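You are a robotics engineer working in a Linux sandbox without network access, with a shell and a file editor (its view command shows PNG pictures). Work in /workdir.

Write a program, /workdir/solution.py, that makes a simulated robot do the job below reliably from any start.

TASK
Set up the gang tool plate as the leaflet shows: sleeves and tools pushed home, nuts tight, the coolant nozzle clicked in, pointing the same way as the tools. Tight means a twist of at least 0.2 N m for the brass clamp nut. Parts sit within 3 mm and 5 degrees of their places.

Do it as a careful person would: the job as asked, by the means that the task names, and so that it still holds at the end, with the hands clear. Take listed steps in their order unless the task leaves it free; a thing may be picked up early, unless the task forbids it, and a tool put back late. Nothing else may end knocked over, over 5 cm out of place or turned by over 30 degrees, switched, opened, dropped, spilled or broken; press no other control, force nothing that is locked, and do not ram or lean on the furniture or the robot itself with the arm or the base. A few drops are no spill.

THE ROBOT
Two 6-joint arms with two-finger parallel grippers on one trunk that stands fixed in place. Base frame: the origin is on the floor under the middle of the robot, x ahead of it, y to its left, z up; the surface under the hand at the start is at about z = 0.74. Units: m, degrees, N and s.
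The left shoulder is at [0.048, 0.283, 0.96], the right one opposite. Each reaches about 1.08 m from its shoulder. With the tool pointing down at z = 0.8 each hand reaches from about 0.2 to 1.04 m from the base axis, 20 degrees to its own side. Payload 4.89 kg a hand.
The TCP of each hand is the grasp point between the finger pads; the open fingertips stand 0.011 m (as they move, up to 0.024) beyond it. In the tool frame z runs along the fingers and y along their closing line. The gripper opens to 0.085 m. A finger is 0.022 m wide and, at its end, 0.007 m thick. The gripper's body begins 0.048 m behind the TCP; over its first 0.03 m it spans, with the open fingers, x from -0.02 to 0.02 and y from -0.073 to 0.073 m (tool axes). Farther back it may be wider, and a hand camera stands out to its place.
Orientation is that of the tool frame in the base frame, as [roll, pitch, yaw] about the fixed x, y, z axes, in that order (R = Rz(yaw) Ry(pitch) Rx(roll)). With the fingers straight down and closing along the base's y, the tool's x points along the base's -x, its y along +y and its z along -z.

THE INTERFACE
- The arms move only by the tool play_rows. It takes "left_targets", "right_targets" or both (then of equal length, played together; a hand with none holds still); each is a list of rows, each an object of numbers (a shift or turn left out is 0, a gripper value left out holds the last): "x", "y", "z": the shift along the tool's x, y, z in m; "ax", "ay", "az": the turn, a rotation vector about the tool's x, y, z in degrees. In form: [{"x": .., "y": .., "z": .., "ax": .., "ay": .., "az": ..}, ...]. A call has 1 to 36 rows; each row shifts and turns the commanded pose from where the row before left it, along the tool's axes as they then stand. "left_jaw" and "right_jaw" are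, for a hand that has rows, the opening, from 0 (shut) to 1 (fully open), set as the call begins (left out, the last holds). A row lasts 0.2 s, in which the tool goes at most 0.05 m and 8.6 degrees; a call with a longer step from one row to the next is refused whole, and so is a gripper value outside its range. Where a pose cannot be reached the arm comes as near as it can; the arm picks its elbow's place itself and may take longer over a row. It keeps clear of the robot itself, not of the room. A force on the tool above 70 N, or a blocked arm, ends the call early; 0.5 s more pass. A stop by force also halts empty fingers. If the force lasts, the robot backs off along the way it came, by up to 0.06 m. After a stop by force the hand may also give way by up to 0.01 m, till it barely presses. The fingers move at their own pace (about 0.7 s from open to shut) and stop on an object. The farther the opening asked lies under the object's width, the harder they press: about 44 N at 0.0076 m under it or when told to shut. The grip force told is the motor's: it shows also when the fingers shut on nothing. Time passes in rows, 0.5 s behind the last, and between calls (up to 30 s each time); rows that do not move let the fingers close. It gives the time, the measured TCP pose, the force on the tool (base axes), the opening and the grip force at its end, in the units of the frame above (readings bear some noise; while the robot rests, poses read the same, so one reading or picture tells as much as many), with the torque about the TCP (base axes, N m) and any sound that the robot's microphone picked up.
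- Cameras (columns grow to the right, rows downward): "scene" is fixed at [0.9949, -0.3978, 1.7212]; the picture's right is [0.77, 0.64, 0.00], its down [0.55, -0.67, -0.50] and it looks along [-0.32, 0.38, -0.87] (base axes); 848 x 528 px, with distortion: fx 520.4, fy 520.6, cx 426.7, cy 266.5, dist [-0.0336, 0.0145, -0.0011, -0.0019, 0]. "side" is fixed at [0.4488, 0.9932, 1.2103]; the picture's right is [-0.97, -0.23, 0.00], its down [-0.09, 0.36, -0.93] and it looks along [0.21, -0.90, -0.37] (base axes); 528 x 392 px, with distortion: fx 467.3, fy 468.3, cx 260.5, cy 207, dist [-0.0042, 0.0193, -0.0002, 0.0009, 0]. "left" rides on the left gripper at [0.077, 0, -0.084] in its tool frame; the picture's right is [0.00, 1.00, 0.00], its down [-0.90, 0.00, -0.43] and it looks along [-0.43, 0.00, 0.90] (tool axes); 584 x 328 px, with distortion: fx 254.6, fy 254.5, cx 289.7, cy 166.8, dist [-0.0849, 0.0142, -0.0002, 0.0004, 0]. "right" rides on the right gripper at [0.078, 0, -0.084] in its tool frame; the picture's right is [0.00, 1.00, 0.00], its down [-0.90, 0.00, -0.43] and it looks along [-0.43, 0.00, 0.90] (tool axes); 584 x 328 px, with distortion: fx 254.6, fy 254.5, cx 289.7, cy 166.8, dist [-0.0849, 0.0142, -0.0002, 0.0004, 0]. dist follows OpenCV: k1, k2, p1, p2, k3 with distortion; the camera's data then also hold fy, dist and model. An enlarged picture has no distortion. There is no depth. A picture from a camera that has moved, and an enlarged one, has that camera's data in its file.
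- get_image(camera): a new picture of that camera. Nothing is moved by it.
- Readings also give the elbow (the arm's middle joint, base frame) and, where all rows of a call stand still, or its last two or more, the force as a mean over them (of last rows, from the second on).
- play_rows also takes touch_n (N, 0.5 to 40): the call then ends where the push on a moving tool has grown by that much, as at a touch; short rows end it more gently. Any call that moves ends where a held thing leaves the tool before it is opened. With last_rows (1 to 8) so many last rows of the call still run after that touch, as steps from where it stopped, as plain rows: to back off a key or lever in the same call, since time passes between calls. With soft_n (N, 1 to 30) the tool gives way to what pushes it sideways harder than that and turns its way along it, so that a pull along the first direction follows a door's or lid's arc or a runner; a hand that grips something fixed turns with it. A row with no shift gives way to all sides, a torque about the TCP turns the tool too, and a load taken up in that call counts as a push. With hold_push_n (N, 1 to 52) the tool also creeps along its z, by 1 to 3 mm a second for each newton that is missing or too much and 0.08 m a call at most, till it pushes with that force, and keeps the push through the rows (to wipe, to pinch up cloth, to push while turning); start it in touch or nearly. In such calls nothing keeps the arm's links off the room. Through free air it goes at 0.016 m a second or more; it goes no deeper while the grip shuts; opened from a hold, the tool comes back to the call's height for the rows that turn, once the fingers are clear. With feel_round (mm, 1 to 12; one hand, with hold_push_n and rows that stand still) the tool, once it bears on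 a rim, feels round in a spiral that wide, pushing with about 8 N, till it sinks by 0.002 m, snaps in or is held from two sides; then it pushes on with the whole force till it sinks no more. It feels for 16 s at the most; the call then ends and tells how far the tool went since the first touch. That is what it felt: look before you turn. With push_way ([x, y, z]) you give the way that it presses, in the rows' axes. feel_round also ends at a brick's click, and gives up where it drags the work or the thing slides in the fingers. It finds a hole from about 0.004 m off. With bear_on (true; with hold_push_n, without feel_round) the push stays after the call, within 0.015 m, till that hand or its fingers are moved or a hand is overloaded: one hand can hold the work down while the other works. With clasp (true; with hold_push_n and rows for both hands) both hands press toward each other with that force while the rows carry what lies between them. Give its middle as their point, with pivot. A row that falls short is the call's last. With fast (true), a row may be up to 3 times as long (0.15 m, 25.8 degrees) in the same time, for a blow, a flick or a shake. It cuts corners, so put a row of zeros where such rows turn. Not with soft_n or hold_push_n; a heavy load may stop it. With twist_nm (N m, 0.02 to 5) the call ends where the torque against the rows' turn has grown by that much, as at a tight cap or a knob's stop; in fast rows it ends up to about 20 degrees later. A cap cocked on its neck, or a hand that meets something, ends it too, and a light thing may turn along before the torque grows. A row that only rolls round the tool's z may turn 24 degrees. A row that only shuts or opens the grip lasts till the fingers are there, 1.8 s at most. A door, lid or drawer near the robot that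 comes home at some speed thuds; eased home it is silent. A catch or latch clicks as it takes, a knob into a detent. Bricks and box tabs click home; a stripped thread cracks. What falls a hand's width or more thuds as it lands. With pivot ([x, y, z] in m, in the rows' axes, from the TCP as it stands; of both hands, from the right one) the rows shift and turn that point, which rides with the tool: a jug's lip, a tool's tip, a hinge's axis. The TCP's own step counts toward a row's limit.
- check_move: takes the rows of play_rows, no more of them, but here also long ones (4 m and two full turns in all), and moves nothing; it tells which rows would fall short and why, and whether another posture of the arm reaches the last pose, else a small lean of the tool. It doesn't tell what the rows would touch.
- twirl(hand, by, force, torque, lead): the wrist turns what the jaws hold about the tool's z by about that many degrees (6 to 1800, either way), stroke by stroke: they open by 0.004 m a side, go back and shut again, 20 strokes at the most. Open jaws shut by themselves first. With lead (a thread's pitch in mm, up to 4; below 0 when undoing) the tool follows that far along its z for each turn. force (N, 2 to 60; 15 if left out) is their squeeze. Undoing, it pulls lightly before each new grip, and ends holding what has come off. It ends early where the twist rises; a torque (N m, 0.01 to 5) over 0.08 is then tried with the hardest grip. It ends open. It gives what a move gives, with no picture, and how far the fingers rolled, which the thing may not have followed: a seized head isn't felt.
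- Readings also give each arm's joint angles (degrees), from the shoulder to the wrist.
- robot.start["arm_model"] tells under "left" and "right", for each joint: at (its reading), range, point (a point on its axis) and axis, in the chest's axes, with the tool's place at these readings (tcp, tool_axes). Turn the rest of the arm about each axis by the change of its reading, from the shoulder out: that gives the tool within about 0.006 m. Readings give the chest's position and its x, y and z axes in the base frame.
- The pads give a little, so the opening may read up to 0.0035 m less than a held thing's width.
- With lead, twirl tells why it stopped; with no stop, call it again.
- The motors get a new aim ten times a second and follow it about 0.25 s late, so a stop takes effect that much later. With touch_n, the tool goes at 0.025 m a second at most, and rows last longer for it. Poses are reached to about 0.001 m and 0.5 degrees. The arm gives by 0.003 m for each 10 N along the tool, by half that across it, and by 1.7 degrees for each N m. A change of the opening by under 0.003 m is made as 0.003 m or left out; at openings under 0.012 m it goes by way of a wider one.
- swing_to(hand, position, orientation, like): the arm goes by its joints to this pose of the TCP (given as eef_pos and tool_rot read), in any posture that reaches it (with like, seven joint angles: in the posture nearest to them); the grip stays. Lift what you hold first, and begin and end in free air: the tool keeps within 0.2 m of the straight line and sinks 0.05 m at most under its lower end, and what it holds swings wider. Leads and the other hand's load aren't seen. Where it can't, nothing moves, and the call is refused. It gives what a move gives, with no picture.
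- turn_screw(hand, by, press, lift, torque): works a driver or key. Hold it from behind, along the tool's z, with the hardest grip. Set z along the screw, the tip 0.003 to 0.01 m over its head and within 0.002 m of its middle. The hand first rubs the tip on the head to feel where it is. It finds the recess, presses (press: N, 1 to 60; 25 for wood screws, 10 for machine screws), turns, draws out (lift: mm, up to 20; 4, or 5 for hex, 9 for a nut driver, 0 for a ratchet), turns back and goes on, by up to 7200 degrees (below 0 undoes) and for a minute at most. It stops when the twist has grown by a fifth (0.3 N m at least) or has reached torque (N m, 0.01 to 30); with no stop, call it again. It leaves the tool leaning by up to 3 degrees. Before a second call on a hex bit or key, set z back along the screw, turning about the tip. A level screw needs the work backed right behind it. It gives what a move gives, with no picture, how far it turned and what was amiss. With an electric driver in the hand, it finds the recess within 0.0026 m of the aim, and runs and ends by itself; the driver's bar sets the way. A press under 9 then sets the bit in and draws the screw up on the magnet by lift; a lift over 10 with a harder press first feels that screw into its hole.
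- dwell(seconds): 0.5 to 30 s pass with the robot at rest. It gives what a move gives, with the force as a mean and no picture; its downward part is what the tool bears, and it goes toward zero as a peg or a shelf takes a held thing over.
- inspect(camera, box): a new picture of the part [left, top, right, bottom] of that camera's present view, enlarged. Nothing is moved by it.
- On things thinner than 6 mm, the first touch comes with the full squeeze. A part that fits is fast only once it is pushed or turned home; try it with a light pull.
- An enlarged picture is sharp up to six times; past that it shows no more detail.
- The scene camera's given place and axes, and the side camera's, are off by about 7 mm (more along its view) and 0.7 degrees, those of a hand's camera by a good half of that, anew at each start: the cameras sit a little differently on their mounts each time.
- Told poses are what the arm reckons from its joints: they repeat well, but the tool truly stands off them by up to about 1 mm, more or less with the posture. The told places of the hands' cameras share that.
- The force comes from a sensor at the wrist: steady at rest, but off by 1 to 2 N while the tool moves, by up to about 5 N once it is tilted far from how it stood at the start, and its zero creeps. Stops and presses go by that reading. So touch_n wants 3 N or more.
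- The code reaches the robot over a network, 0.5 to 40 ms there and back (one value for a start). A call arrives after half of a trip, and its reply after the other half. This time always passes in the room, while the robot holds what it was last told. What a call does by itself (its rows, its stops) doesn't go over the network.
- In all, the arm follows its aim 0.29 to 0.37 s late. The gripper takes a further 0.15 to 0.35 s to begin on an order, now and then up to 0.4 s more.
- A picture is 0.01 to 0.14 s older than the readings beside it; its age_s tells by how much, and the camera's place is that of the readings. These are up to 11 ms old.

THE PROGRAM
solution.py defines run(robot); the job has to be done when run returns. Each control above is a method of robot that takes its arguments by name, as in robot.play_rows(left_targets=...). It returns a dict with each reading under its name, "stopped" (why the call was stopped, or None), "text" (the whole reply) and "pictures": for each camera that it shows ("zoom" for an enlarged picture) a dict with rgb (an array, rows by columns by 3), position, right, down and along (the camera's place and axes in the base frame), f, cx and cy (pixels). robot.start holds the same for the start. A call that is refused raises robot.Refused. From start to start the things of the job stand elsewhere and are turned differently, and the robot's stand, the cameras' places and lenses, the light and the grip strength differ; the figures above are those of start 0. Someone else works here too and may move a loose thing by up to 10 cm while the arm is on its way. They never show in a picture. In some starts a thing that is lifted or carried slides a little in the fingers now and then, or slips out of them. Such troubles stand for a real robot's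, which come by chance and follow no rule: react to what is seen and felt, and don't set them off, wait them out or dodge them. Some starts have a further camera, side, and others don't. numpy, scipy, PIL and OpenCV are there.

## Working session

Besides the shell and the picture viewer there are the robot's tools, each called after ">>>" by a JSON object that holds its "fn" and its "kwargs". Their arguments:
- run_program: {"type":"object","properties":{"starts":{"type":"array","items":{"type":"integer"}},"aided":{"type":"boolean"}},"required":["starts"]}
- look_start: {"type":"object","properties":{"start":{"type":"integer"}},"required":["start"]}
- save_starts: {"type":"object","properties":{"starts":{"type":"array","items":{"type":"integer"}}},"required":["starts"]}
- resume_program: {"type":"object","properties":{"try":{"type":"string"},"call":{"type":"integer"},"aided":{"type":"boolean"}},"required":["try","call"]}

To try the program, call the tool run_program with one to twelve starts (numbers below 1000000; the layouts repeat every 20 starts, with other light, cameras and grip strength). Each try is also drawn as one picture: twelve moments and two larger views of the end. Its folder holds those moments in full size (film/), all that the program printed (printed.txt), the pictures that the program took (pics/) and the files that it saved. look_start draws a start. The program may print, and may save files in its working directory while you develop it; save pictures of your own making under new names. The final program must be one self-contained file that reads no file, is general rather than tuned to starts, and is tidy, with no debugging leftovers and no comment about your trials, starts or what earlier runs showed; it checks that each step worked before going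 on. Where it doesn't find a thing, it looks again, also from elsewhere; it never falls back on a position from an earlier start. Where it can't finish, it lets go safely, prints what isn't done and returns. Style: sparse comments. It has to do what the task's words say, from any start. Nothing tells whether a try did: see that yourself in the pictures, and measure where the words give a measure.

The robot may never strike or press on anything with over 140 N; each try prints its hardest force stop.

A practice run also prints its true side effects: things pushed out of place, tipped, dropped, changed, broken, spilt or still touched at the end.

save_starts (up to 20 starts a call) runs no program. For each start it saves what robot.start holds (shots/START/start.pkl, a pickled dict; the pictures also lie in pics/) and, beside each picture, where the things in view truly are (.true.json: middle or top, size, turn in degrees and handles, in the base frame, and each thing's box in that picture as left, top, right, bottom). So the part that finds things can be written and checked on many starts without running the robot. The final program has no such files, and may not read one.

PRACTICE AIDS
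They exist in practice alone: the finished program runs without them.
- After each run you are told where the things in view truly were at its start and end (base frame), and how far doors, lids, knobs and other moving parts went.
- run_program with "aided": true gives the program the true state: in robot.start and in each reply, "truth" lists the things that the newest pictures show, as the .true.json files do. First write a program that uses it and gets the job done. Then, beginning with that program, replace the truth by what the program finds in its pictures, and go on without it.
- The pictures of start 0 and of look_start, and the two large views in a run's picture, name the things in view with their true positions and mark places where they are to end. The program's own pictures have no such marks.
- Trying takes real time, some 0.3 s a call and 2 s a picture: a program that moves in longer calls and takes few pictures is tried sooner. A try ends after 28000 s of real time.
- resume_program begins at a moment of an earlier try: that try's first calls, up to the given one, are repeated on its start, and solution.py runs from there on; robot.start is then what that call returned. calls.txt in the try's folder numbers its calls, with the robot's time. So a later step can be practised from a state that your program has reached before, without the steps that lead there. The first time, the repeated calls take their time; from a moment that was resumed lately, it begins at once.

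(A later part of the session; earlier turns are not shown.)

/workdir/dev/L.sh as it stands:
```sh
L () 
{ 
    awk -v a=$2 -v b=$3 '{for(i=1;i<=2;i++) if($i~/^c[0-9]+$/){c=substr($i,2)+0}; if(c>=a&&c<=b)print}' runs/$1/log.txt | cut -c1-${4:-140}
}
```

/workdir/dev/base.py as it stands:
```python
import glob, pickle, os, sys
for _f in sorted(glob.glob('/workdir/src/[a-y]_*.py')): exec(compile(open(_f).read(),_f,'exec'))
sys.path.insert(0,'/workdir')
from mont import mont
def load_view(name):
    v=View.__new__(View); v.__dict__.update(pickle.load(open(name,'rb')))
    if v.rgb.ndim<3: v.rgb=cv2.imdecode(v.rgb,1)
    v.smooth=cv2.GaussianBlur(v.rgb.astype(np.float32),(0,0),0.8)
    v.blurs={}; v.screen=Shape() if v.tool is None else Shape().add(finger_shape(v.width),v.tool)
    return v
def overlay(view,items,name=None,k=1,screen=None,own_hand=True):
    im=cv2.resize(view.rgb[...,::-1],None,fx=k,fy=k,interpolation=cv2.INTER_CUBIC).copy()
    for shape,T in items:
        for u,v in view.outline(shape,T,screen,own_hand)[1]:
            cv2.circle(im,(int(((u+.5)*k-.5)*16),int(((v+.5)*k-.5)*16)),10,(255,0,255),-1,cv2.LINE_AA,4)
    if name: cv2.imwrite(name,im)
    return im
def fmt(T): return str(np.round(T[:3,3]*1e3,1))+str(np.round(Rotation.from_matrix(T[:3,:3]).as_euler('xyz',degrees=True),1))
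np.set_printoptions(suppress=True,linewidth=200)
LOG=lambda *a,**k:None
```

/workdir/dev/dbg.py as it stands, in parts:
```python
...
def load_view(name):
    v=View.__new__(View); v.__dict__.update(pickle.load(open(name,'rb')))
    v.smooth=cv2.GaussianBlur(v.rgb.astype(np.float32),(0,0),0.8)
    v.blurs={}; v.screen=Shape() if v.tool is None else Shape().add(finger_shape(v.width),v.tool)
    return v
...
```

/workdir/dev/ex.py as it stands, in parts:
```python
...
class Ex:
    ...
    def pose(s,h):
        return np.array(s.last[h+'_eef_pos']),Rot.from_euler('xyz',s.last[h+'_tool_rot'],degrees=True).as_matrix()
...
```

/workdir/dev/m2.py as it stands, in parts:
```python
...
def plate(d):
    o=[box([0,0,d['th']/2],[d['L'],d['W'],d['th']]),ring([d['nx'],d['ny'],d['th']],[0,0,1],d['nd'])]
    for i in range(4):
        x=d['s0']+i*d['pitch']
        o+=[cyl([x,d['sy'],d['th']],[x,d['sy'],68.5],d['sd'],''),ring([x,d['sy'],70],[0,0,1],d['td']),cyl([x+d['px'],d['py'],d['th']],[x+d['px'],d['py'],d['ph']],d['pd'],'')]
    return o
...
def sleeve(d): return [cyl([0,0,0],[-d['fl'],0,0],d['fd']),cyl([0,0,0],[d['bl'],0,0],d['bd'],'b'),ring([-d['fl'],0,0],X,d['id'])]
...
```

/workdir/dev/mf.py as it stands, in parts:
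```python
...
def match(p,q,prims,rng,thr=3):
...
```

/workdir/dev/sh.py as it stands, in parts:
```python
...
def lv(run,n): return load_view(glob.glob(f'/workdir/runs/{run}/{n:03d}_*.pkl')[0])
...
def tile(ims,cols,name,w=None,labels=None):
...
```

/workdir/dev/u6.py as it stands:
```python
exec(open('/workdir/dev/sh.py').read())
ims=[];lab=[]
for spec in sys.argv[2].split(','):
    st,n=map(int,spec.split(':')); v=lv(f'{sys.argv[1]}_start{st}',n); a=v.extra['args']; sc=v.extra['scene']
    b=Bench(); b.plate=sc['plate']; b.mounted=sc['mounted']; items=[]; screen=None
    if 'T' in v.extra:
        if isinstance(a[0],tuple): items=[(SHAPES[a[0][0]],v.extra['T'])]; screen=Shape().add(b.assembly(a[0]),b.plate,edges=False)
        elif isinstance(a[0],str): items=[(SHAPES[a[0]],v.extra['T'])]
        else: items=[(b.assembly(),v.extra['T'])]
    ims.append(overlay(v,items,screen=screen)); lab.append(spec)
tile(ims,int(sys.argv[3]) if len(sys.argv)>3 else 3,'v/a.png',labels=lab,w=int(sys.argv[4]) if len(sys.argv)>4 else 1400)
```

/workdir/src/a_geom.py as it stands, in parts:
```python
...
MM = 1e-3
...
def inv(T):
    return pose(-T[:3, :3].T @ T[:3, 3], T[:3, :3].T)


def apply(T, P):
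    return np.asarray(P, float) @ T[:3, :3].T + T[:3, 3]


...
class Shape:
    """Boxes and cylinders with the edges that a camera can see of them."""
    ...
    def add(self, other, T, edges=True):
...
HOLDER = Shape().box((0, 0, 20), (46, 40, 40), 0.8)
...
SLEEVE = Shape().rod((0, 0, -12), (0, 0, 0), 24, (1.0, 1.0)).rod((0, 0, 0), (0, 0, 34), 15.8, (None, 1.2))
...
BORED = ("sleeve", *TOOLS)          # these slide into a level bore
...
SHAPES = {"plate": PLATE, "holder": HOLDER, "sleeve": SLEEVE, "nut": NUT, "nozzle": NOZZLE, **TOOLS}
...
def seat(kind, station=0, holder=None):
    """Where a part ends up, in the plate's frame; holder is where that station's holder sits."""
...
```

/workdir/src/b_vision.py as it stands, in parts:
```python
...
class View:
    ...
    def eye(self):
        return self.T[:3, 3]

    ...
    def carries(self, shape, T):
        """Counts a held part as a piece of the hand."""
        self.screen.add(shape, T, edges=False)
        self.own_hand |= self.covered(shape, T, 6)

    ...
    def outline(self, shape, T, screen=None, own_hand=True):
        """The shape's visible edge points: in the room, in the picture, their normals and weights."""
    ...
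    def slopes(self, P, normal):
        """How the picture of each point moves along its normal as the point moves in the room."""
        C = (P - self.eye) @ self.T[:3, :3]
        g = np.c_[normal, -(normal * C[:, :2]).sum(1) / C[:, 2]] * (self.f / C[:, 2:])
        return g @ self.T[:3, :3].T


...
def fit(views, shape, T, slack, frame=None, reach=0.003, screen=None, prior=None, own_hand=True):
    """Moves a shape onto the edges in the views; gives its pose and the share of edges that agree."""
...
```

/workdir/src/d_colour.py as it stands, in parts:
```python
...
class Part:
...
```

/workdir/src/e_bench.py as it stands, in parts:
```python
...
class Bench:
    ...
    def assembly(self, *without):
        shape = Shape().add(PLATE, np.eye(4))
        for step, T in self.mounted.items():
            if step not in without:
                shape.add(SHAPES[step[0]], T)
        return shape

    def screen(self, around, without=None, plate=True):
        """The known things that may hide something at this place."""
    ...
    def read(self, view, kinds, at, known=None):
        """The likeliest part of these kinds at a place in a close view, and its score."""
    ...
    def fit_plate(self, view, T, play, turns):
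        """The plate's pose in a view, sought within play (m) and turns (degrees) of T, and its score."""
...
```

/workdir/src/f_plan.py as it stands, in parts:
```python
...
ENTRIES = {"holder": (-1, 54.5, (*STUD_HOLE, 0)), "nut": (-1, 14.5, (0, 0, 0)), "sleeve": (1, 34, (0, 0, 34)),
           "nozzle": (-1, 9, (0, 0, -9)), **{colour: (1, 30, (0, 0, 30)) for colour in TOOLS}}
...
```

View /workdir/v/a.png

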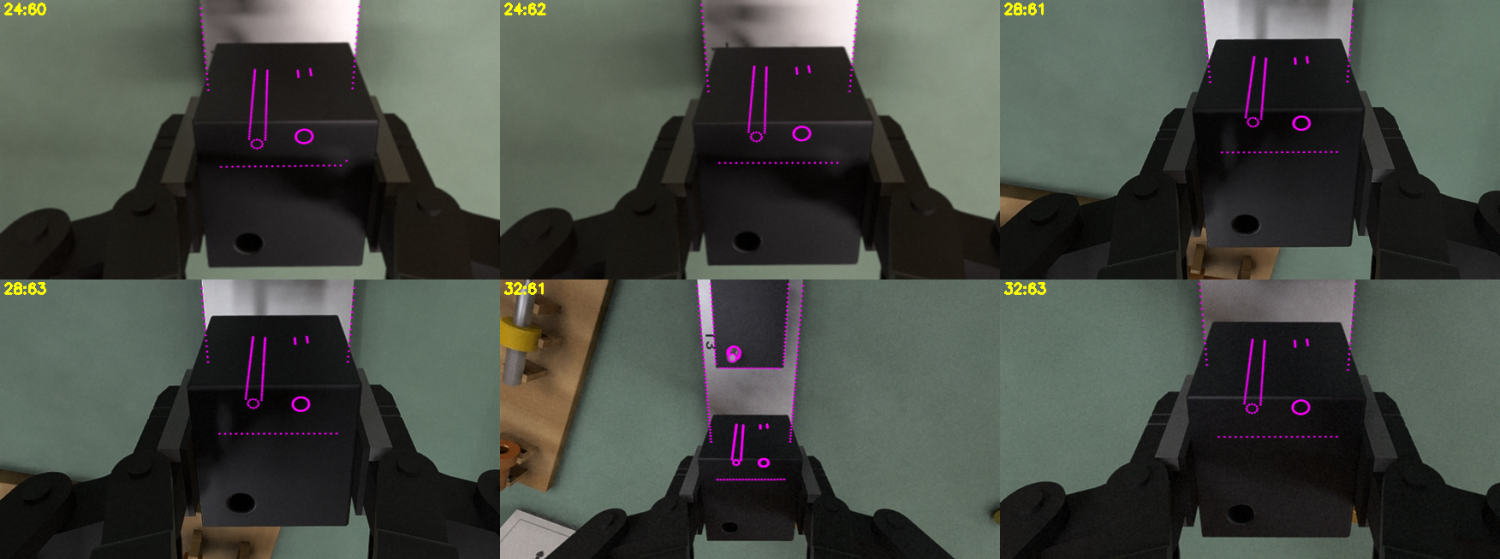

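```bash
cd /workdir && cat > dev/offs.py <<'E'
import re,sys,glob
for f in sorted(glob.glob(f'/workdir/runs/{sys.argv[1]}*/log.txt')):
    out=[];P=[];arm=''
    for l in open(f):
        m=re.search(r" (push|poke|pick|twirl) (?:\('(\w+)', (\d)\) )?(.*)",l)
        if not m: continue
        if m[1]=='pick': arm=m[4][0]; P=[]
        if m[1]=='poke': P.append([float(x) for x in re.findall(r'-?\d+\.?\d*(?:e-?\d+)?',m[4])]); k=m[2][:3]+m[3]
        elif P: out.append('%s%s*%d(%.1f,%.1f)'%(k,arm,len(P),P[-1][0],P[-1][1])); P=[]
    print(f.split('/')[-2][-2:],' '.join(out))
E
python dev/offs.py 017; . dev/L.sh; grep -E "'red', 0|held red" runs/017_start37/log.txt | sed 's/ \+/ /g; s/(.red., 0)//' | head -34 | cut -c1-90
```

```text
20 hol0l*1(0.0,0.2) hol1l*4(0.4,0.5) hol2l*1(0.1,-0.4) hol3l*1(-0.2,0.2) sle0r*9(-0.4,0.5) sle1r*3(-0.5,0.2) sle2r*2(-0.1,0.5) sle3r*1(0.5,-0.0) red0r*1(-0.0,0.3)
22 hol0l*1(-0.2,0.4) hol1r*1(-0.1,-0.1) hol2l*2(0.2,-0.4) hol3l*1(-0.2,0.2) sle0l*1(0.3,0.1) sle1l*6(-1.1,0.7) sle2r*1(0.2,-0.4)
24 hol0r*1(-0.5,-0.4) hol1l*1(-1.2,-0.1) hol2l*1(-0.7,0.3) hol3l*1(-0.5,0.0) hol3l*1(-0.1,0.3)
25 hol0r*2(-0.5,-0.1) hol1l*1(-0.6,-0.6) hol2l*1(1.0,0.3) hol3l*1(0.2,-0.6) sle0r*4(0.1,0.7) sle1r*1(0.3,0.1) sle2r*1(-0.4,0.1) sle3r*1(0.3,0.1) red0r*1(-0.7,-0.1) yel1r*1(-0.2,0.1) blu2r*1(0.2,0.1) gre3r*1(0.3,0.1) nut0l*3(0.0,-0.8) nut1l*1(0.4,-0.3) nut2r*7(0.9,-1.0) nut3l*16(0.2,-1.7)
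28 hol0l*3(-0.8,-0.1) hol1l*1(-0.0,-0.5) hol2l*9(0.7,-0.0) hol3l*24(-2.0,1.5) sle0l*1(-0.1,0.1) sle1l*2(0.0,-0.0) sle2r*1(0.1,0.2) sle3r*2(-1.3,0.7)
32 hol0l*1(0.3,0.1) hol1r*1(0.2,0.2) hol2l*1(0.1,0.4) hol3l*26(-1.7,-2.1)
34 hol0l*3(1.0,-0.4) hol1l*1(-0.3,0.3) hol2l*3(0.7,-0.4) hol3l*1(0.4,0.3) sle0r*1(0.0,-0.3) sle1r*2(-0.0,0.2) sle2r*2(-0.7,-0.3) sle3r*8(-1.0,0.2) red0r*1(0.1,-0.0) yel1r*5(-0.9,0.3) blu2r*1(-0.1,0.5) gre3r*1(0.0,0.2) nut0r*3(1.0,0.2) nut1l*5(1.0,-0.6) nut2l*1(0.5,-0.3) nut3l*1(0.4,-0.0)
37 hol0r*1(-0.4,0.3) hol1r*1(0.4,-0.1) hol2l*1(0.4,0.3) hol3r*6(-0.9,-0.3) sle0r*1(-0.3,-0.2) sle1r*7(-0.8,0.4) sle2r*8(-1.1,0.2) sle3r*1(-0.1,-0.5) red0r*21(-0.9,0.5) yel1r*8(-0.6,0.2) blu2r*19(-1.6,-0.2) gre3r*5(-0.5,0.6) nut0r*4(-1.0,0.8) nut1l*1(0.1,0.1) nut2r*1(0.3,0.4) nut3l*1(0.2,0.2)
 c379 t548 pick  right 0.066
105 c394 t569 held red 0.753 [ 0.1 0.1 -0.2][-0. -1.5 0.1]
107 c396 t572 held red 0.633 [ 0.1 -0.3 0.1][-0. -0.1 0. ]
 c400 t578 poke  [-0.232 -0.215 -0. ] -1.5 True [-0.6 0.5 -0.5]
 c403 t582 poke  [ 1.168 -0.026 -0. ] -2.1 True [-0.9 0.3 -0.4]
 c408 t589 poke  [-0.706 0.59 -0. ] -1.17 True [-0.9 -0.1 -0.1]
109 c410 t590 held red 0.646 [0.1 0.3 0.1][ 0. -0. -0.]
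 c415 t596 poke  [ 0.241 0.76 -0. ] -1.74 True [-1. -0.4 -0.2]
 c420 t603 poke  [ 1.314 -1.447 -0. ] -2.14 True [-0.6 -0.3 -0.3]
 c425 t609 poke  [ 1.014 -1.045 -0. ] -2.05 True [-1.2 -0.1 -0.7]
111 c427 t610 held red 0.564 [-0.1 0.1 -0. ][ 0. -0.1 -0.1]
 c432 t617 poke  [-1.039 -0.04 -0. ] -0.843 True [-1.1 0.6 -0.4]
 c435 t621 poke  [-0.338 -1.275 -0. ] -2.02 True [-1.5 0.4 -0.5]
 c440 t628 poke  [ 0.262 -0.771 -0. ] -1.83 True [-1.1 0.3 -0.4]
113 c442 t629 held red 0.607 [-0.1 -0.2 0. ][ 0. -0.1 -0. ]
 c447 t636 poke  [ 1.194 0.976 -0. ] -1.37 True [-0.9 0.6 -0.7]
 c452 t642 poke  [-0.106 2.011 -0. ] -0.891 True [-0.5 -0.2 0. ]
 c456 t648 poke  [-1.606 -0.065 -0. ] -0.252 True [-1.4 0.5 -0.3]
115 c458 t649 held red 0.596 [-0. 0.1 0. ][-0. 0. 0.1]
 c462 t656 poke  [-1.353 -0.891 -0. ] -0.269 True [-0.8 0.6 -0.5]
 c466 t662 poke  [-0.353 0.21 -0. ] -0.188 True [-1.1 0. 0.2]
 c471 t669 poke  [-0.753 1.039 -0. ] -0.00277 True [-0.7 -0.1 -0.2]
117 c473 t670 held red 0.662 [ 0.3 -0. 0.1][-0. -0.1 0.1]
 c478 t676 poke  [-0.153 0.475 -0. ] -0.987 True [-0.6 0.1 -0.6]
 c481 t681 poke  [-0.327 -0.031 -0. ] -1.23 True [-0.8 0.6 -0.4]
 c484 t685 poke  [ 0.147 0.666 -0. ] -1.39 True [-0.8 -0.5 -0.3]
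119 c486 t686 held red 0.626 [-0.1 -0.1 0. ][ 0. -0.1 -0.1]
 c491 t693 poke  [ 0.874 -1.781 -0. ] -1.26 True [-0.8 -0.1 -0.3]
 c496 t700 poke  [ 0.474 0.926 -0. ] -0.909 True [-0.9 -0.5 -0.9]
 c501 t711 poke  [-0.926 0.475 -0. ] 12.3 False [-0.1 -0.4 -0.6]
 c502 t714 push  6 [-1.1 0.1 0.5][-0.1 -0.2 -0.1] [-1.7 -1. -1.4] False
 c505 t718 push  8 [-1.3 0.3 0.9][ 0. -0.1 -0.3] [-1.6 -0.3 0.4] False
122 c509 t722 measure  0.495 0.929 [0.1 0.1 0.2][ 0.1 -0.1 -0. ]
166 c730 t1037 measure  0.533 0.994 [ 0. 0.1 -0.1][ 0.5 -0.1 -0. ]
```

```bash
cd /workdir && cat > dev/w1.py <<'E'
exec(open('/workdir/dev/sh.py').read())
import re
def insertions(run):
    V=[];P=[]
    for l in open(f'/workdir/runs/{run}/log.txt'):
        m=re.search(r"^(\d+)? +c\d+ t\d+ (push|poke|pick|twirl|plate|trouble) (?:\('(\w+)', (\d)\) )?(.*)",l)
        if not m: continue
        if m[2] in('pick','trouble'): V=[];P=[];arm=m[5][0]
        elif m[2]=='plate':
            if P and P[-1][1][3]>3.5 and step[0]=='nut': yield step,arm,V,P; P=[]
            V=V+[int(m[1])]
        elif m[2]=='poke': P.append((V[-1],[float(x) for x in re.findall(r'-?\d+\.?\d*(?:e-?\d+)?',m[5])])); step=(m[3],int(m[4]))
        elif P: yield step,arm,V,P; P=[]
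def bench_of(v):
    sc=v.extra['scene']; b=Bench(); b.plate=v.extra['T']; b.mounted=dict(sc['mounted']); b.loose=[Part(*p) for p in sc['loose']]
    for k,T in sc['held']: v.carries(SHAPES[k],T)
    return b
if __name__=='__main__':
  for run in sys.argv[1:]:
    out=[]
    for step,arm,V,P in insertions(run):
        if step[0] not in BORED: continue
        vs=[lv(run,n) for n in V[:2]]; bench_of(vs[0]); b=bench_of(vs[1]); bl=bench_of(lv(run,P[-1][0]))
        tip=np.array(ENTRIES[step[0]][2])*MM*(1,1,0)
        true=apply(bl.seat(*step),tip+np.array(P[-1][1][:3])*MM)
        T,s=fit(vs,b.assembly(),b.plate,(5,5,3,.1,.1,2),reach=0.002)
        key=('holder',step[1]); H=b.plate@b.mounted[key]; sh=Shape().add(HOLDER,np.eye(4))
        if step[0]!='sleeve': sh.add(SLEEVE,inv(b.mounted[key])@b.mounted[('sleeve',step[1])])
        T2,s2=fit(vs,sh,H,(3,3,3,.1,.1,1),reach=0.002)
        g=inv(b.plate)@b.seat(*step)
        e1=apply(inv(T@g),true)*1e3; e2=apply(inv(T2@inv(b.mounted[key])@g),true)*1e3
        out.append('%s%d%s*%d (%.1f %.1f|%.1f %.1f|%.1f %.1f)'%(step[0][:2],step[1],arm,len(P),*P[-1][1][:2],*e1[:2],*e2[:2]))
    print(run[-2:],' '.join(out))
E
python dev/w1.py 017_start{20,22,25,28,34,37}
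```

```text
20 sl0r*9 (-0.4 0.5|-0.9 2.2|-0.1 2.4) sl1r*3 (-0.5 0.2|-0.4 0.1|0.7 -0.4) sl2r*2 (-0.1 0.5|0.0 0.5|0.9 0.2) sl3r*1 (0.5 -0.0|0.8 -0.1|-0.0 -0.0) re0r*1 (-0.0 0.3|0.8 0.5|0.5 0.3)
22 sl0l*1 (0.3 0.1|0.4 0.1|0.5 0.1) sl1l*6 (-1.1 0.7|-0.5 0.8|-1.1 0.6) sl2r*1 (0.2 -0.4|0.1 -0.2|0.9 -0.1)
25 sl0r*4 (0.1 0.7|0.4 0.7|1.1 0.8) sl1r*1 (0.3 0.1|0.2 0.5|-0.7 0.2) sl2r*1 (-0.4 0.1|-0.2 0.4|-0.7 0.1) sl3r*1 (0.3 0.1|-0.1 0.4|0.2 0.6) re0r*1 (-0.7 -0.1|0.4 -0.1|0.9 -0.1) ye1r*1 (-0.2 0.1|-0.2 0.1|-0.2 -0.2) bl2r*1 (0.2 0.1|0.3 0.2|1.6 -0.2) gr3r*1 (0.3 0.1|-0.3 0.3|0.8 0.2)
28 sl0l*1 (-0.1 0.1|-0.2 0.0|0.1 0.1) sl1l*2 (0.0 -0.0|0.8 -0.0|0.3 -0.1) sl2r*1 (0.1 0.2|0.4 0.0|0.1 -0.1) sl3r*2 (-1.3 0.7|-0.9 1.3|-0.2 0.7)
34 sl0r*1 (0.0 -0.3|-0.7 -0.1|-0.2 -0.2) sl1r*2 (-0.0 0.2|0.4 0.4|0.1 0.3) sl2r*2 (-0.7 -0.3|-0.8 -0.1|-0.8 -0.2) sl3r*8 (-1.0 0.2|-0.9 1.0|-0.6 1.2) re0r*1 (0.1 -0.0|0.0 -0.1|0.3 -0.1) ye1r*5 (-0.9 0.3|-0.9 0.4|-0.5 0.1) bl2r*1 (-0.1 0.5|-0.1 0.7|0.4 0.3) gr3r*1 (0.0 0.2|-0.0 0.3|-0.1 0.2)
37 sl0r*1 (-0.3 -0.2|-0.2 -0.2|-0.2 -0.2) sl1r*7 (-0.8 0.4|-0.2 0.6|-0.2 0.4) sl2r*8 (-1.1 0.2|-1.0 0.4|-0.2 0.3) sl3r*1 (-0.1 -0.5|0.3 -0.6|0.3 -0.4) re0r*21 (-0.9 0.5|-0.9 1.1|0.0 1.3) ye1r*8 (-0.6 0.2|-0.5 0.6|1.4 0.4) bl2r*19 (-1.6 -0.2|-1.5 0.4|0.5 -0.3) gr3r*5 (-0.5 0.6|-0.3 0.8|0.8 0.9)
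```

```bash
cd /workdir && cat > dev/w2.py <<'E'
__name__='x'; exec(open('/workdir/dev/w1.py').read())
for run in sys.argv[1:]:
    for step,arm,V,P in insertions(run):
        if len(P)<3 or (step==('holder',3) and len(P)>8) or step==('red',0): continue
        tip=np.array(ENTRIES[step[0]][2])*MM; sign,L=ENTRIES[step[0]][:2]
        # hand-based tip, in the frame of the first look
        ref=None; out=[]; C={}
        for n,p in P:
            if n not in C:
                v=lv(run,n); b=bench_of(v); C[n]=b.seat(*step),inv(v.tool)@v.extra['scene']['held'][0][1]
            goal,G=C[n]; ref=ref or C[n]
            held=goal@pose(np.array([p[0],p[1],sign*(p[3]-L)])*MM)
            q=(apply(inv(ref[0])@held@inv(G)@ref[1],tip)-tip)*1e3
            out.append((q[0],q[1],sign*q[2]+L))
        print(run[-2:],step[0][:3]+str(step[1]),' '.join('%.1f,%.1f:%.1f'%(o[0]-out[-1][0],o[1]-out[-1][1],o[2]) for o in out[:-1]))
E
python dev/w2.py 017_start{20,22,25,28,34,37}; grep -E "'nut', 1|plate" runs/017_start25/log.txt | awk '$2~/^c(5[6-9]|6[0-6])/||$1~/^c(5[6-9]|6[0-6])/' | sed 's/ \+/ /g; s/(.nut., 1)//' | cut -c1-70 | awk 'NR<6||/poke|trouble/'
```

```text
20 hol1 -0.6,-0.8:1.7 -0.5,-0.7:1.7 -0.5,-0.5:1.9
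20 sle0 3.4,-2.4:-0.9 4.0,-2.4:-0.8 4.9,-3.6:-0.7 2.8,-0.6:0.6 4.3,-0.5:-0.6 2.8,0.6:-0.3 0.4,0.3:0.8 -0.2,-1.6:-0.3
20 sle1 0.6,0.3:-0.0 0.5,-0.7:-0.6
22 sle1 0.4,-0.7:-0.6 0.5,-0.4:-0.4 1.2,-0.7:-1.0 2.2,-0.1:-1.4 1.2,0.9:-1.1
25 sle0 -0.2,-0.8:0.2 -0.1,-1.0:0.1 -0.2,0.3:8.9
25 nut0 -0.2,-0.2:2.2 -0.1,-0.2:2.2
25 nut2 -1.4,0.9:2.0 -1.3,0.9:2.0 -0.6,1.7:2.0 -0.6,1.6:2.0 -1.7,1.8:2.0 -1.6,1.7:2.1
25 nut3 -0.3,1.5:1.6 -0.4,1.4:1.6 -0.1,3.1:2.0 -0.2,3.0:2.0 0.6,1.8:2.0 0.6,1.7:2.0 -0.8,2.8:1.8 -0.8,2.7:1.8 -1.0,2.8:1.9 -1.1,2.6:1.9 -0.6,1.9:1.5 -0.7,1.7:1.5 0.0,2.2:1.9 0.0,2.2:1.9 0.1,0.0:3.1
28 hol0 1.4,0.6:1.1 -0.1,-0.1:1.7
28 hol2 -2.4,0.3:0.7 -3.1,-0.1:0.8 -3.4,0.9:0.9 -2.2,-1.2:0.7 -2.3,-0.4:0.6 -0.2,0.8:1.5 -0.3,0.8:1.6 -0.1,-0.3:2.5
34 hol0 -1.0,0.7:0.7 -1.1,-0.2:0.6
34 hol2 -0.7,0.6:0.9 -1.0,-0.5:0.5
34 sle3 0.8,-0.7:-2.0 1.7,-0.5:-1.8 1.8,-1.1:-2.4 1.3,1.4:-1.7 1.0,-0.7:-1.3 2.3,1.1:-2.0 1.3,-1.8:-2.4
34 yel1 0.9,-0.0:-0.6 1.1,-0.7:-1.3 0.7,-0.6:-1.0 2.6,-0.1:-1.9
34 nut0 -1.4,-0.5:2.4 -1.3,-0.4:2.4
34 nut1 -0.6,-0.2:2.4 -0.5,-0.1:2.5 -1.6,1.5:1.4 -1.6,1.5:1.4
37 hol3 0.4,0.6:1.5 0.5,0.6:1.5 1.3,0.1:1.0 1.0,-0.3:1.1 1.3,0.8:0.9
37 sle1 0.4,-0.5:0.0 0.9,0.4:-0.2 0.7,-0.4:-0.1 1.8,0.1:-0.8 0.7,-0.6:0.1 2.1,-0.4:-0.6
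37 sle2 0.2,0.3:-0.0 0.3,-0.6:-0.1 0.6,-0.5:-0.2 2.3,0.6:-0.6 2.6,-0.6:-0.5 1.5,-1.2:-0.1 2.1,0.5:0.0
37 yel1 0.7,0.1:-0.7 0.5,-0.3:-0.9 1.5,-1.5:-1.9 2.0,-0.4:-1.7 1.2,-1.2:-1.8 1.1,0.5:-0.8 0.1,-0.6:-0.9
37 blu2 0.6,0.5:0.2 0.6,-0.0:-0.0 0.6,0.5:0.3 2.2,0.3:-1.0 1.0,0.6:-0.1 1.3,-1.2:-1.2 1.9,-0.4:-0.9 2.5,1.4:-0.8 2.1,1.8:-0.4 3.6,-0.2:-0.9 2.6,-0.6:-0.9 1.0,0.9:-0.1 1.1,-0.6:-1.0 2.0,-1.2:-1.1 0.3,-1.1:-1.2 3.4,1.1:-1.1 2.1,0.7:-0.7 -0.1,0.2:0.9
37 gre3 0.2,-1.0:0.4 0.5,-0.7:0.5 0.7,-1.0:0.1 0.5,-0.9:0.9
37 nut0 0.4,-0.1:3.1 0.4,-0.1:3.1 0.9,-0.2:2.5
 c61 t56 plate_move left [685. -75. 740.][ 0. 0. 70.3] []
032 c64 t70 plate 0.96 [0.4 0.1 0. ][ 0. 0. -0.1]
197 c560 t998 plate 0.577 [-0.1 -0.3 0. ][0. 0. 0.1]
199 c563 t1000 plate 0.7 [-1. 0.5 0. ][0. 0. 0.3]
 c563 t1000 pick  right 0.0128
 c604 t1048 trouble  the nut doesn't go in
 c648 t1103 poke  [0.198 0.504 0. ] 2.9 True [-0.6 0.2 0.3]
 c649 t1104 poke  [0.192 0.552 0. ] 2.9 False [-2.1 -0.5 6.4]
 c653 t1111 poke  [-0.061 -0.546 0. ] 3 True [-1.2 0. 0.8]
 c654 t1112 poke  [ 0.061 -0.559 0. ] 3 False [-1.7 -0.4 4.8]
 c657 t1118 poke  [-0.878 0.541 0. ] 3 True [-0.9 0.5 0.4]
 c658 t1119 poke  [-0.851 0.494 0. ] 3 False [-2. -0.1 3.9]
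 c664 t1124 trouble  the nut doesn't go in
```

```bash
cd /workdir && for s in 20 22 24 25 28 32 34 37; do echo -n "$s: "; grep -B1 -E "closed (sleeve|red|yel|blue|green)" runs/017_start$s/log.txt | awk '/reach_in/{printf "%.1f%s/", $4*1000, ($5=="None"?"":"T")} /closed/{printf "%.1f ", $5*1000}'; echo; done; . dev/L.sh; L 017_start24 445 510 110| sed 's/ \+/ /g' | grep -v plate;  L 017_start32 325 366 110| sed 's/ \+/ /g'| grep -v plate; grep -E "^ *(464|465) " runs/017_start24/calls.txt | cut -c1-300
```

```text
20: -0.4/23.2 -0.7T/23.6 -0.2T/23.2 0.4T/23.6 -0.2/19.5 0.8/19.5 -0.5/19.5 0.6/19.5 0.5/19.5 0.1/19.5 
22: -0.3/23.2 -1.1/23.2 -0.7/23.2 -0.8/23.5 -0.3/23.2 -0.0/23.2 0.4/23.2 -0.5/23.2 
24: -0.9T/23.3 -0.8/22.3 
25: -0.7T/23.5 -0.4T/23.5 -0.9T/23.5 -0.8/23.2 -0.6/19.2 -0.8T/19.7 -0.4T/19.7 -0.5T/19.7 
28: -0.7T/23.5 -0.8/23.2 -1.4/23.2 -1.3/23.2 
32: -0.1T/23.2 -0.8/30.0 -0.8T/23.2 -0.3T/23.6 -0.3/23.2 0.4/23.2 
34: -0.7/23.1 -0.9/23.1 -0.8/23.1 -0.9/23.1 -0.5/24.0 0.1/23.1 -0.5T/19.5 -0.6/19.5 -0.3/19.2 -0.2T/19.5 
37: -0.2T/23.7 -0.4T/23.7 -0.5T/23.7 0.1T/23.7 -0.1T/19.6 -0.1T/19.6 -0.2T/19.6 0.1T/19.6 
101 c445 t625 identify ['sleeve'] [ 0.815 -0.107 0.77 ] sleeve[ 810.4 -108.3 770. ][ 179.9 89.7 -173.3]C 0
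102 c449 t628 near sleeve 0.857 [0.3 0.1 0.8][-0. 0.3 -0. ]
 c455 t636 reach_in -0.000897 stopped in row 7 (right hand): the force on the tool changed by as much as wa
 c456 t637 closed sleeve 0.0233 [ 0.2 -0. -0.1][-0. 0. 0.]
103 c459 t642 held sleeve 0.845 [ 0.4 -0.3 -0. ][0. 0.2 0.1]
105 c461 t646 held sleeve 0.858 [ 0.1 0. -0. ][-0. 0. -0.]
 c465 t652 poke ('sleeve', 0) [-0.737 0.583 -0. ] 2.48 True [ 0.1 0.6 -0.1]
 c465 t652 trouble ('sleeve', 0) the sleeve has slipped out of the fingers
107 c471 t658 identify ['sleeve'] [0.778 0.05 0.755] sleeve[770.2 61.1 768. ][-179.6 83.7 110.5]0.756 0.4
 c471 t658 pick ('sleeve', 0) right 0.191
108 c473 t662 identify ['sleeve'] [ 0.836 -0.274 0.77 ] sleeve[ 830.7 -275.5 770. ][-179.8 89.5 -173. ]C 0
109 c477 t665 near sleeve 0.842 [-0.2 0.1 0.9][-0. 0.3 0.1]
 c481 t671 reach_in -0.000827 None
 c483 t673 closed sleeve 0.0223 [-0.2 -0. 1.3][ 0. 0.5 -0. ]
110 c486 t679 held sleeve 0.846 [ 1. -0.1 2.1][-0. 0.3 0. ]
112 c488 t682 held sleeve 0.837 [-0.7 0.3 0.1][-0. -2.7 -0.1]
 c493 t689 poke ('sleeve', 0) [-1.311 -0.322 -0. ] -0.424 True [-0.4 0.4 -0.3]
 c498 t696 poke ('sleeve', 0) [-1.231 -0.144 -0. ] -0.251 True [0.3 1.6 1.6]
 c503 t703 poke ('sleeve', 0) [-0.931 -0.076 -0. ] 0.0581 True [-0.2 1.6 0.3]
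114 c505 t704 held sleeve 0.87 [-1. -0.2 -0.2][ 0. -6.9 0.1]
116 c508 t707 held sleeve 0.859 [0.3 0.1 0. ][ 0. 0.1 -0. ]
118 c510 t711 held sleeve 0.868 [-0.9 -0.4 0.4][-0. -6.4 0.3]
 c510 t711 trouble ('sleeve', 0) the sleeve can't be seated as it is held
076 c325 t479 identify ['sleeve'] [ 0.861 -0.132 0.77 ] sleeve[ 854.7 -131.3 769.7][ 178.5 89.7 -178.3]C 0
077 c329 t483 near sleeve 0.772 [0.1 0.4 0.4][-0. 0.3 -0.1]
 c333 t488 reach_in -9.39e-05 stopped in row 7 (right hand): the force on the tool changed by as much as wa
 c334 t490 closed sleeve 0.0232 [-0. -0. 0.6][-0. 0.1 0. ]
078 c337 t496 held sleeve 0.875 [-0. 0. 0.][0. 0.2 0.1]
080 c339 t500 held sleeve 0.862 [-0. 0. -0.1][0. 0. 0.1]
 c344 t507 poke ('sleeve', 0) [-0.179 0.014 -0. ] 2.7 True [ 0.2 -0.2 0. ]
 c344 t507 trouble ('sleeve', 0) the sleeve has slipped out of the fingers
082 c350 t515 identify ['sleeve'] [ 0.561 -0.133 0.755] sleeve[ 562.7 -137.3 752. ][179.9 83.7 -72.8]0.74 0
 c350 t515 pick ('sleeve', 0) right 0.675
083 c352 t519 identify ['sleeve'] [ 0.867 -0.244 0.77 ] sleeve[ 860.7 -243. 769.9][ 179.8 89.8 -177.1]C 0
084 c356 t521 near sleeve 0.794 [ 0.2 -0. 0.2][-0. 0.5 0. ]
 c362 t530 reach_in -0.000775 None
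 c364 t532 closed sleeve 0.03 [ 0.5 0. -0.7][ 0. -0.2 -0. ]
 c365 t534 trouble ('sleeve', 0) the fingers didn't close on the sleeve
464 651.5 s play_rows
465 652.9 s play_rows
```

```bash
cd /workdir && cat > dev/w3.py <<'E'
exec(open('/workdir/dev/sh.py').read())
import subprocess
ims=[]
for st,pat in (('20','identify .*sleeve.*C'),('20','identify .*red.*C'),('20','near sleeve'),('20','near red')):
    L=subprocess.getoutput(f"grep -E '{pat}' runs/017_start{st}/log.txt").split('\n')
    n=int(L[0 if 'ident' in pat else 0][:3]); v=lv('017_start'+st,n); ims.append(v.rgb[...,::-1])
tile(ims,2,'v/a.png',w=1300)
E
python dev/w3.py
```

```text
(no output)
```

View /workdir/v/a.png

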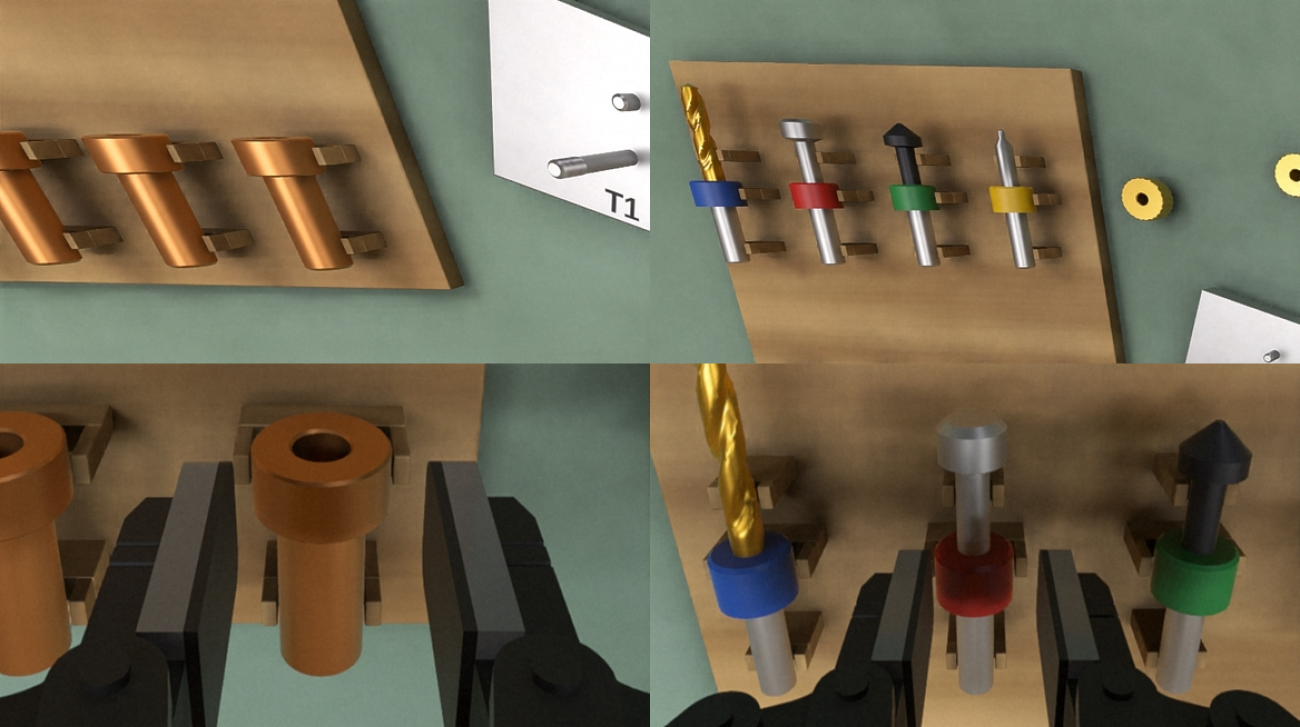

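```bash
cd /workdir && . dev/L.sh; L 017_start25 463 530 80 | grep -E "plate|held|pick|trouble" | sed 's/ \+/ /g' | head -16; for s in 20 22 24 25 28 32 34 37; do echo -n "$s: "; awk '$4=="plate"{print $5}' runs/017_start$s/log.txt | sort -n | awk '{a[NR]=$1} END{print a[1],a[2],a[3],a[int(NR*.1)],a[int(NR*.25)],a[int(NR/2)],NR}'; done; grep -E "nozzle" runs/017_start{20,22,24,25,28,32,34,37}/log.txt | grep -E "nozzle\[" | sed 's/ \+/ /g;s/runs.017_start//;s/.log.txt//;s/identify.*nozzle\[/[/' | cut -c1-100
```

```text
156 c476 t730 held nut 0.914 [-0.1 0. 0.1][ 0. 0.1 -0. ]
157 c476 t730 plate 0.6 [-0.3 -0.2 0. ][ 0. 0. -0.]
158 c478 t732 held nut 0.893 [-1.7 0.2 1.8][ 0.1 -1.9 -0. ]
159 c478 t732 plate 0.466 [ 0.3 -0.1 0. ][ 0. 0. -0.2]
160 c480 t733 held nut 0.964 [ 0.1 -0.1 0.2][-0.1 -0. -0. ]
161 c480 t733 plate 0.584 [-0.3 -0.6 0. ][ 0. 0. -0.1]
162 c482 t735 held nut 0.883 [-0.1 0.1 -0.3][0.1 0.1 0. ]
163 c482 t735 plate 0.47 [0.7 0.5 0. ][ 0. 0. -0.2]
164 c484 t737 held nut 0.931 [ 0.1 -0. 0.4][-0. -0. -0.]
165 c484 t737 plate 0.594 [-0.2 0.3 0. ][0. 0. 0.]
166 c486 t738 held nut 0.893 [-0.1 -0. -0.4][-0. 0.1 -0. ]
167 c486 t738 plate 0.43 [1. 0.6 0. ][ 0. 0. -0.2]
168 c488 t740 held nut 0.956 [0.2 0. 0.5][-0. -0. -0.]
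169 c488 t740 plate 0.573 [ 0.3 -0.2 0. ][ 0. 0. -0.2]
170 c490 t742 held nut 0.887 [-0.1 0.1 -0.4][0. 0. 0.]
171 c490 t742 plate 0.465 [0.7 0.5 0. ][ 0. 0. -0.1]
20: 0.0701 0.0701 0.173 0.464 0.601 0.688 54
22: 0.549 0.577 0.59 0.59 0.68 0.76 33
24: 0.402 0.586 0.599 0.622 0.727 0.767 40
25: 0.0699 0.423 0.43 0.468 0.506 0.606 119
28: 0.567 0.588 0.594 0.594 0.617 0.796 36
32: 0.07 0.07 0.409 0.409 0.684 0.864 35
34: 0.0699 0.485 0.524 0.566 0.642 0.709 74
37: 0.501 0.507 0.512 0.524 0.571 0.665 86
20:001 c20 t23 [627.9 343.8 749.9][-91.3 7.8 19.1]0.74 0.659
22:006 c27 t26 [778.4 507.8 749.8][90.6 8.4 -2.3]0.74 0.922
24:004 c25 t28 [666.3 279.2 749.9][ 90.4 8.4 -102.2]0.74 0.785
25:004 c25 t26 [641.3 202.4 749.8][90.4 8.2 22.2]0.74 0.897
28:001 c20 t22 [526.1 385.3 749.6][ 90.2 8.1 -165.5]0.74 0.825
32:001 c20 t22 [585.3 515.5 749.7][ 90.7 8. 166.6]0.74 0.845
34:003 c24 t24 [656.5 143.4 749.5][ 89. 7.2 168.7]0.74 0.924
37:006 c29 t26 [793.2 330.8 749.6][90.8 8.6 73.3]0.74 0.817
```

```bash
cd /workdir && cat > dev/w4.py <<'E'
__name__='x'; exec(open('/workdir/dev/w1.py').read())
def ax(v,b,T):
    sh=b.assembly(); P,uv,n,w=v.outline(sh,T,b.screen(T[:3,3],plate=False))
    if len(P)<3: return 0,0,0
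    sc=v.f/np.linalg.norm(P-v.eye,axis=1).mean(); off,cl=v.match(uv,n,max(2,.0005*sc)); ag=cl*(abs(off)<max(1,.0003*sc))
    g=v.slopes(P,n)@T[:3,:2]; lw=abs(g[:,0])>abs(g[:,1])
    return [ (w*ag)[m].sum()/max(15,w[m].sum()) for m in (lw,~lw)]+[w[lw].sum()]
rng=np.random.default_rng(0)
for run in sys.argv[1:]:
    good=[];bad=[]
    for f in sorted(glob.glob(f'runs/{run}/*_plate.pkl'))[::2]:
        v=load_view(f); b=bench_of(v); good.append((min(ax(v,b,b.plate)[:2]),v.extra['args'][0],f.split('/')[-1][:3]))
        T,s=b.fit_plate(v,b.plate@pose((rng.choice([-1,1])*rng.uniform(.009,.05),0,0)),0.005,1)
        bad.append((min(ax(v,b,T)[:2]),s))
    good.sort(); bad.sort()
    print(run[-2:],'good',' '.join('%.2f/%.2f#%s'%g for g in good[:7]),'med %.2f'%good[len(good)//2][0],'| bad',' '.join('%.2f/%.2f'%g for g in bad[-4:]))
E
export OMP_NUM_THREADS=1; python dev/w4.py 017_start{22,25,28} & python dev/w4.py 017_start{20,24,34,37}; wait; python dev/u6.py 017 25:157,25:159,25:158 3 1500
```

```text
22 good 0.00/0.92#046 0.02/0.93#146 0.03/0.79#113 0.03/0.90#193 0.10/0.82#153 0.37/0.58#103 0.44/0.84#080 med 0.53 | bad 0.14/0.47 0.20/0.63 0.25/0.57 0.34/0.51
25 good 0.00/0.79#095 0.02/0.68#079 0.04/0.62#135 0.06/0.76#056 0.20/0.96#032 0.24/0.42#241 0.24/0.48#237 med 0.48 | bad 0.17/0.29 0.18/0.37 0.19/0.28 0.24/0.33
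28 good 0.00/1.00#043 0.00/1.00#053 0.00/1.00#063 0.00/1.00#067 0.00/0.83#093 0.48/0.59#070 0.53/0.57#102 med 0.58 | bad 0.11/0.21 0.13/0.44 0.18/0.39 0.30/0.60
20 good 0.00/1.00#060 0.06/0.82#069 0.21/0.47#152 0.24/0.41#156 0.29/0.53#160 0.37/0.64#121 0.44/0.73#096 med 0.54 | bad 0.17/0.33 0.18/0.39 0.18/0.23 0.19/0.54
24 good 0.00/0.40#115 0.00/0.81#044 0.00/1.00#060 0.00/1.00#064 0.00/1.00#068 0.00/1.00#072 0.17/0.77#104 med 0.41 | bad 0.25/0.60 0.31/0.49 0.35/0.38 0.41/0.50
34 good 0.00/0.98#046 0.00/1.00#062 0.18/0.67#100 0.24/0.82#110 0.27/0.73#081 0.32/0.60#183 0.35/0.55#179 med 0.56 | bad 0.18/0.35 0.19/0.30 0.21/0.34 0.36/0.58
37 good 0.00/1.00#044 0.02/0.69#090 0.22/0.72#132 0.27/0.71#053 0.36/0.55#235 0.37/0.52#146 0.39/0.60#150 med 0.53 | bad 0.18/0.41 0.19/0.56 0.22/0.36 0.29/0.41
```

View /workdir/v/a.png

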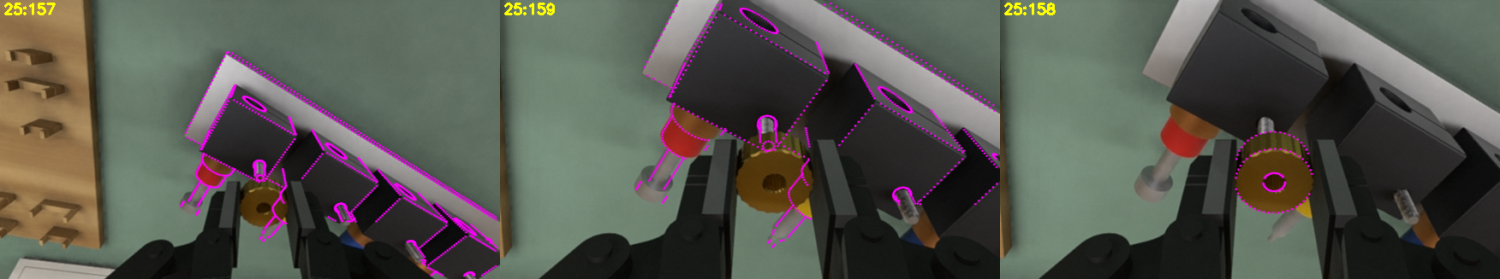

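```bash
cd /workdir && python - <<'E'
import re,glob,collections,numpy as np
M=collections.defaultdict(list)
for f in sorted(glob.glob('runs/017*/log.txt')):
    out=[];prev=''
    for l in open(f):
        m=re.search(r'^(\d+) .* held (\w+) (.*)',l)
        if m:
            n=[float(x) for x in re.findall(r'-?\d+\.?\d*',m[3])]
            if max(abs(n[1]),abs(n[3]))>0.9 or abs(n[5])>1.4: out.append('#%s%s %s(%.1f,%.1f,%.0f°)'%(m[1],prev,m[2][:3],n[1],n[3],n[5]))
            prev=''
        if ' poke ' in l: prev='P'
        if ' closed ' in l: prev='C'
        m=re.search(r"^(\d+) .* measure \('(\w+)', \d\) (\S+) (\S+)",l)
        if m: M[m[2]].append((float(m[3]),m[4],f[14:16]+'#'+m[1]))
    print(f[14:16],' '.join(out[:11]))
for k,v in M.items(): v.sort(); print(k,len(v),' '.join('%.2f/%s:%s'%x for x in v[:7]),'med',v[len(v)//2][0],'minshown',sorted(x[1] for x in v)[:4])
E
```

```text
20 #087P sle(-0.1,1.7,2°) #128C red(-0.1,2.9,36°) #159 red(1.6,-4.4,-27°) #161 red(-1.3,2.5,9°) #166 red(0.0,-3.0,11°) #168 red(-1.4,-0.1,8°) #170 red(-1.1,-1.8,9°) #190 red(-0.7,-2.9,13°) #194 red(-3.5,1.5,8°) #196 red(3.2,-4.9,3°) #199C red(-0.7,1.4,3°)
22 #043C hol(0.0,5.8,3°) #112 sle(0.3,-1.4,-36°) #145 sle(0.9,-3.8,-25°) #152 sle(-0.2,-4.1,-29°) #159 sle(0.6,-1.4,-16°) #192 sle(1.3,-4.2,-26°)
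24 #110C sle(1.0,2.1,0°) #112 sle(-0.7,0.1,-3°) #114P sle(-1.0,-0.2,-7°) #118 sle(-0.9,0.4,-6°)
25 #158 nut(-1.7,1.8,-2°) #203C nut(-1.8,1.5,-2°) #248 nut(-1.0,1.3,-2°) #293 nut(-1.3,0.7,-2°) #311 nut(-1.6,1.1,-2°)
28 
32 #119 sle(-0.3,-0.9,-23°) #121 sle(-1.5,3.7,2°) #127 sle(-0.3,-0.1,-24°) #135 sle(-0.7,-4.3,22°) #174 sle(-0.8,-0.9,-16°) #176P sle(1.6,-3.2,-6°)
34 #094C sle(-0.8,0.4,3°) #159C nut(-1.7,1.4,-3°) #209 nut(-1.0,1.0,-2°)
37 #105C red(0.1,-0.2,-2°) #137C blu(-0.2,-0.1,-2°) #139 blu(-1.0,1.1,-0°) #155C gre(-1.5,0.9,-2°) #183 nut(-1.8,1.0,-2°)
holder 45 0.11/0.0137:22#060 0.44/0.864:32#075 0.47/0.816:28#071 0.59/1:22#048 0.62/0.996:25#057 0.67/0.996:34#056 0.68/0.99:37#172 med 0.797 minshown ['0.0137', '0.816', '0.864', '0.964']
sleeve 42 0.21/0.454:28#103 0.27/0.34:28#105 0.27/0.526:28#215 0.28/0.308:28#187 0.29/0.516:28#159 0.30/0.312:28#325 0.32/0.309:28#269 med 0.83 minshown ['0.146', '0.308', '0.309', '0.312']
red 7 0.35/0.112:20#122 0.49/0.929:37#122 0.53/0.994:37#166 0.68/0.976:34#114 0.69/0.998:34#144 0.73/0.886:25#105 0.79/0.998:25#141 med 0.68 minshown ['0.112', '0.886', '0.929', '0.976']
yellow 6 0.46/0.991:37#134 0.54/0.99:37#170 0.74/0.971:25#113 0.79/1:25#145 0.81/0.999:34#148 0.83/0.986:34#124 med 0.792 minshown ['0.971', '0.986', '0.99', '0.991']
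blue 6 0.48/0.985:37#174 0.59/0.983:37#152 0.61/0.974:34#132 0.69/0.853:25#129 0.72/0.971:25#149 0.75/1:34#152 med 0.69 minshown ['0.853', '0.971', '0.974', '0.983']
green 6 0.74/0.993:37#162 0.76/0.986:37#178 0.76/0.984:25#137 0.76/0.97:34#140 0.87/1:34#156 0.87/1:25#153 med 0.76 minshown ['0.97', '0.984', '0.986', '0.993']
nut 60 0.51/0.746:25#288 0.58/0.751:25#200 0.61/0.806:25#194 0.63/0.91:25#286 0.63/0.844:25#324 0.64/0.852:25#284 0.65/0.826:25#196 med 0.764 minshown ['0.736', '0.746', '0.751', '0.76']
```

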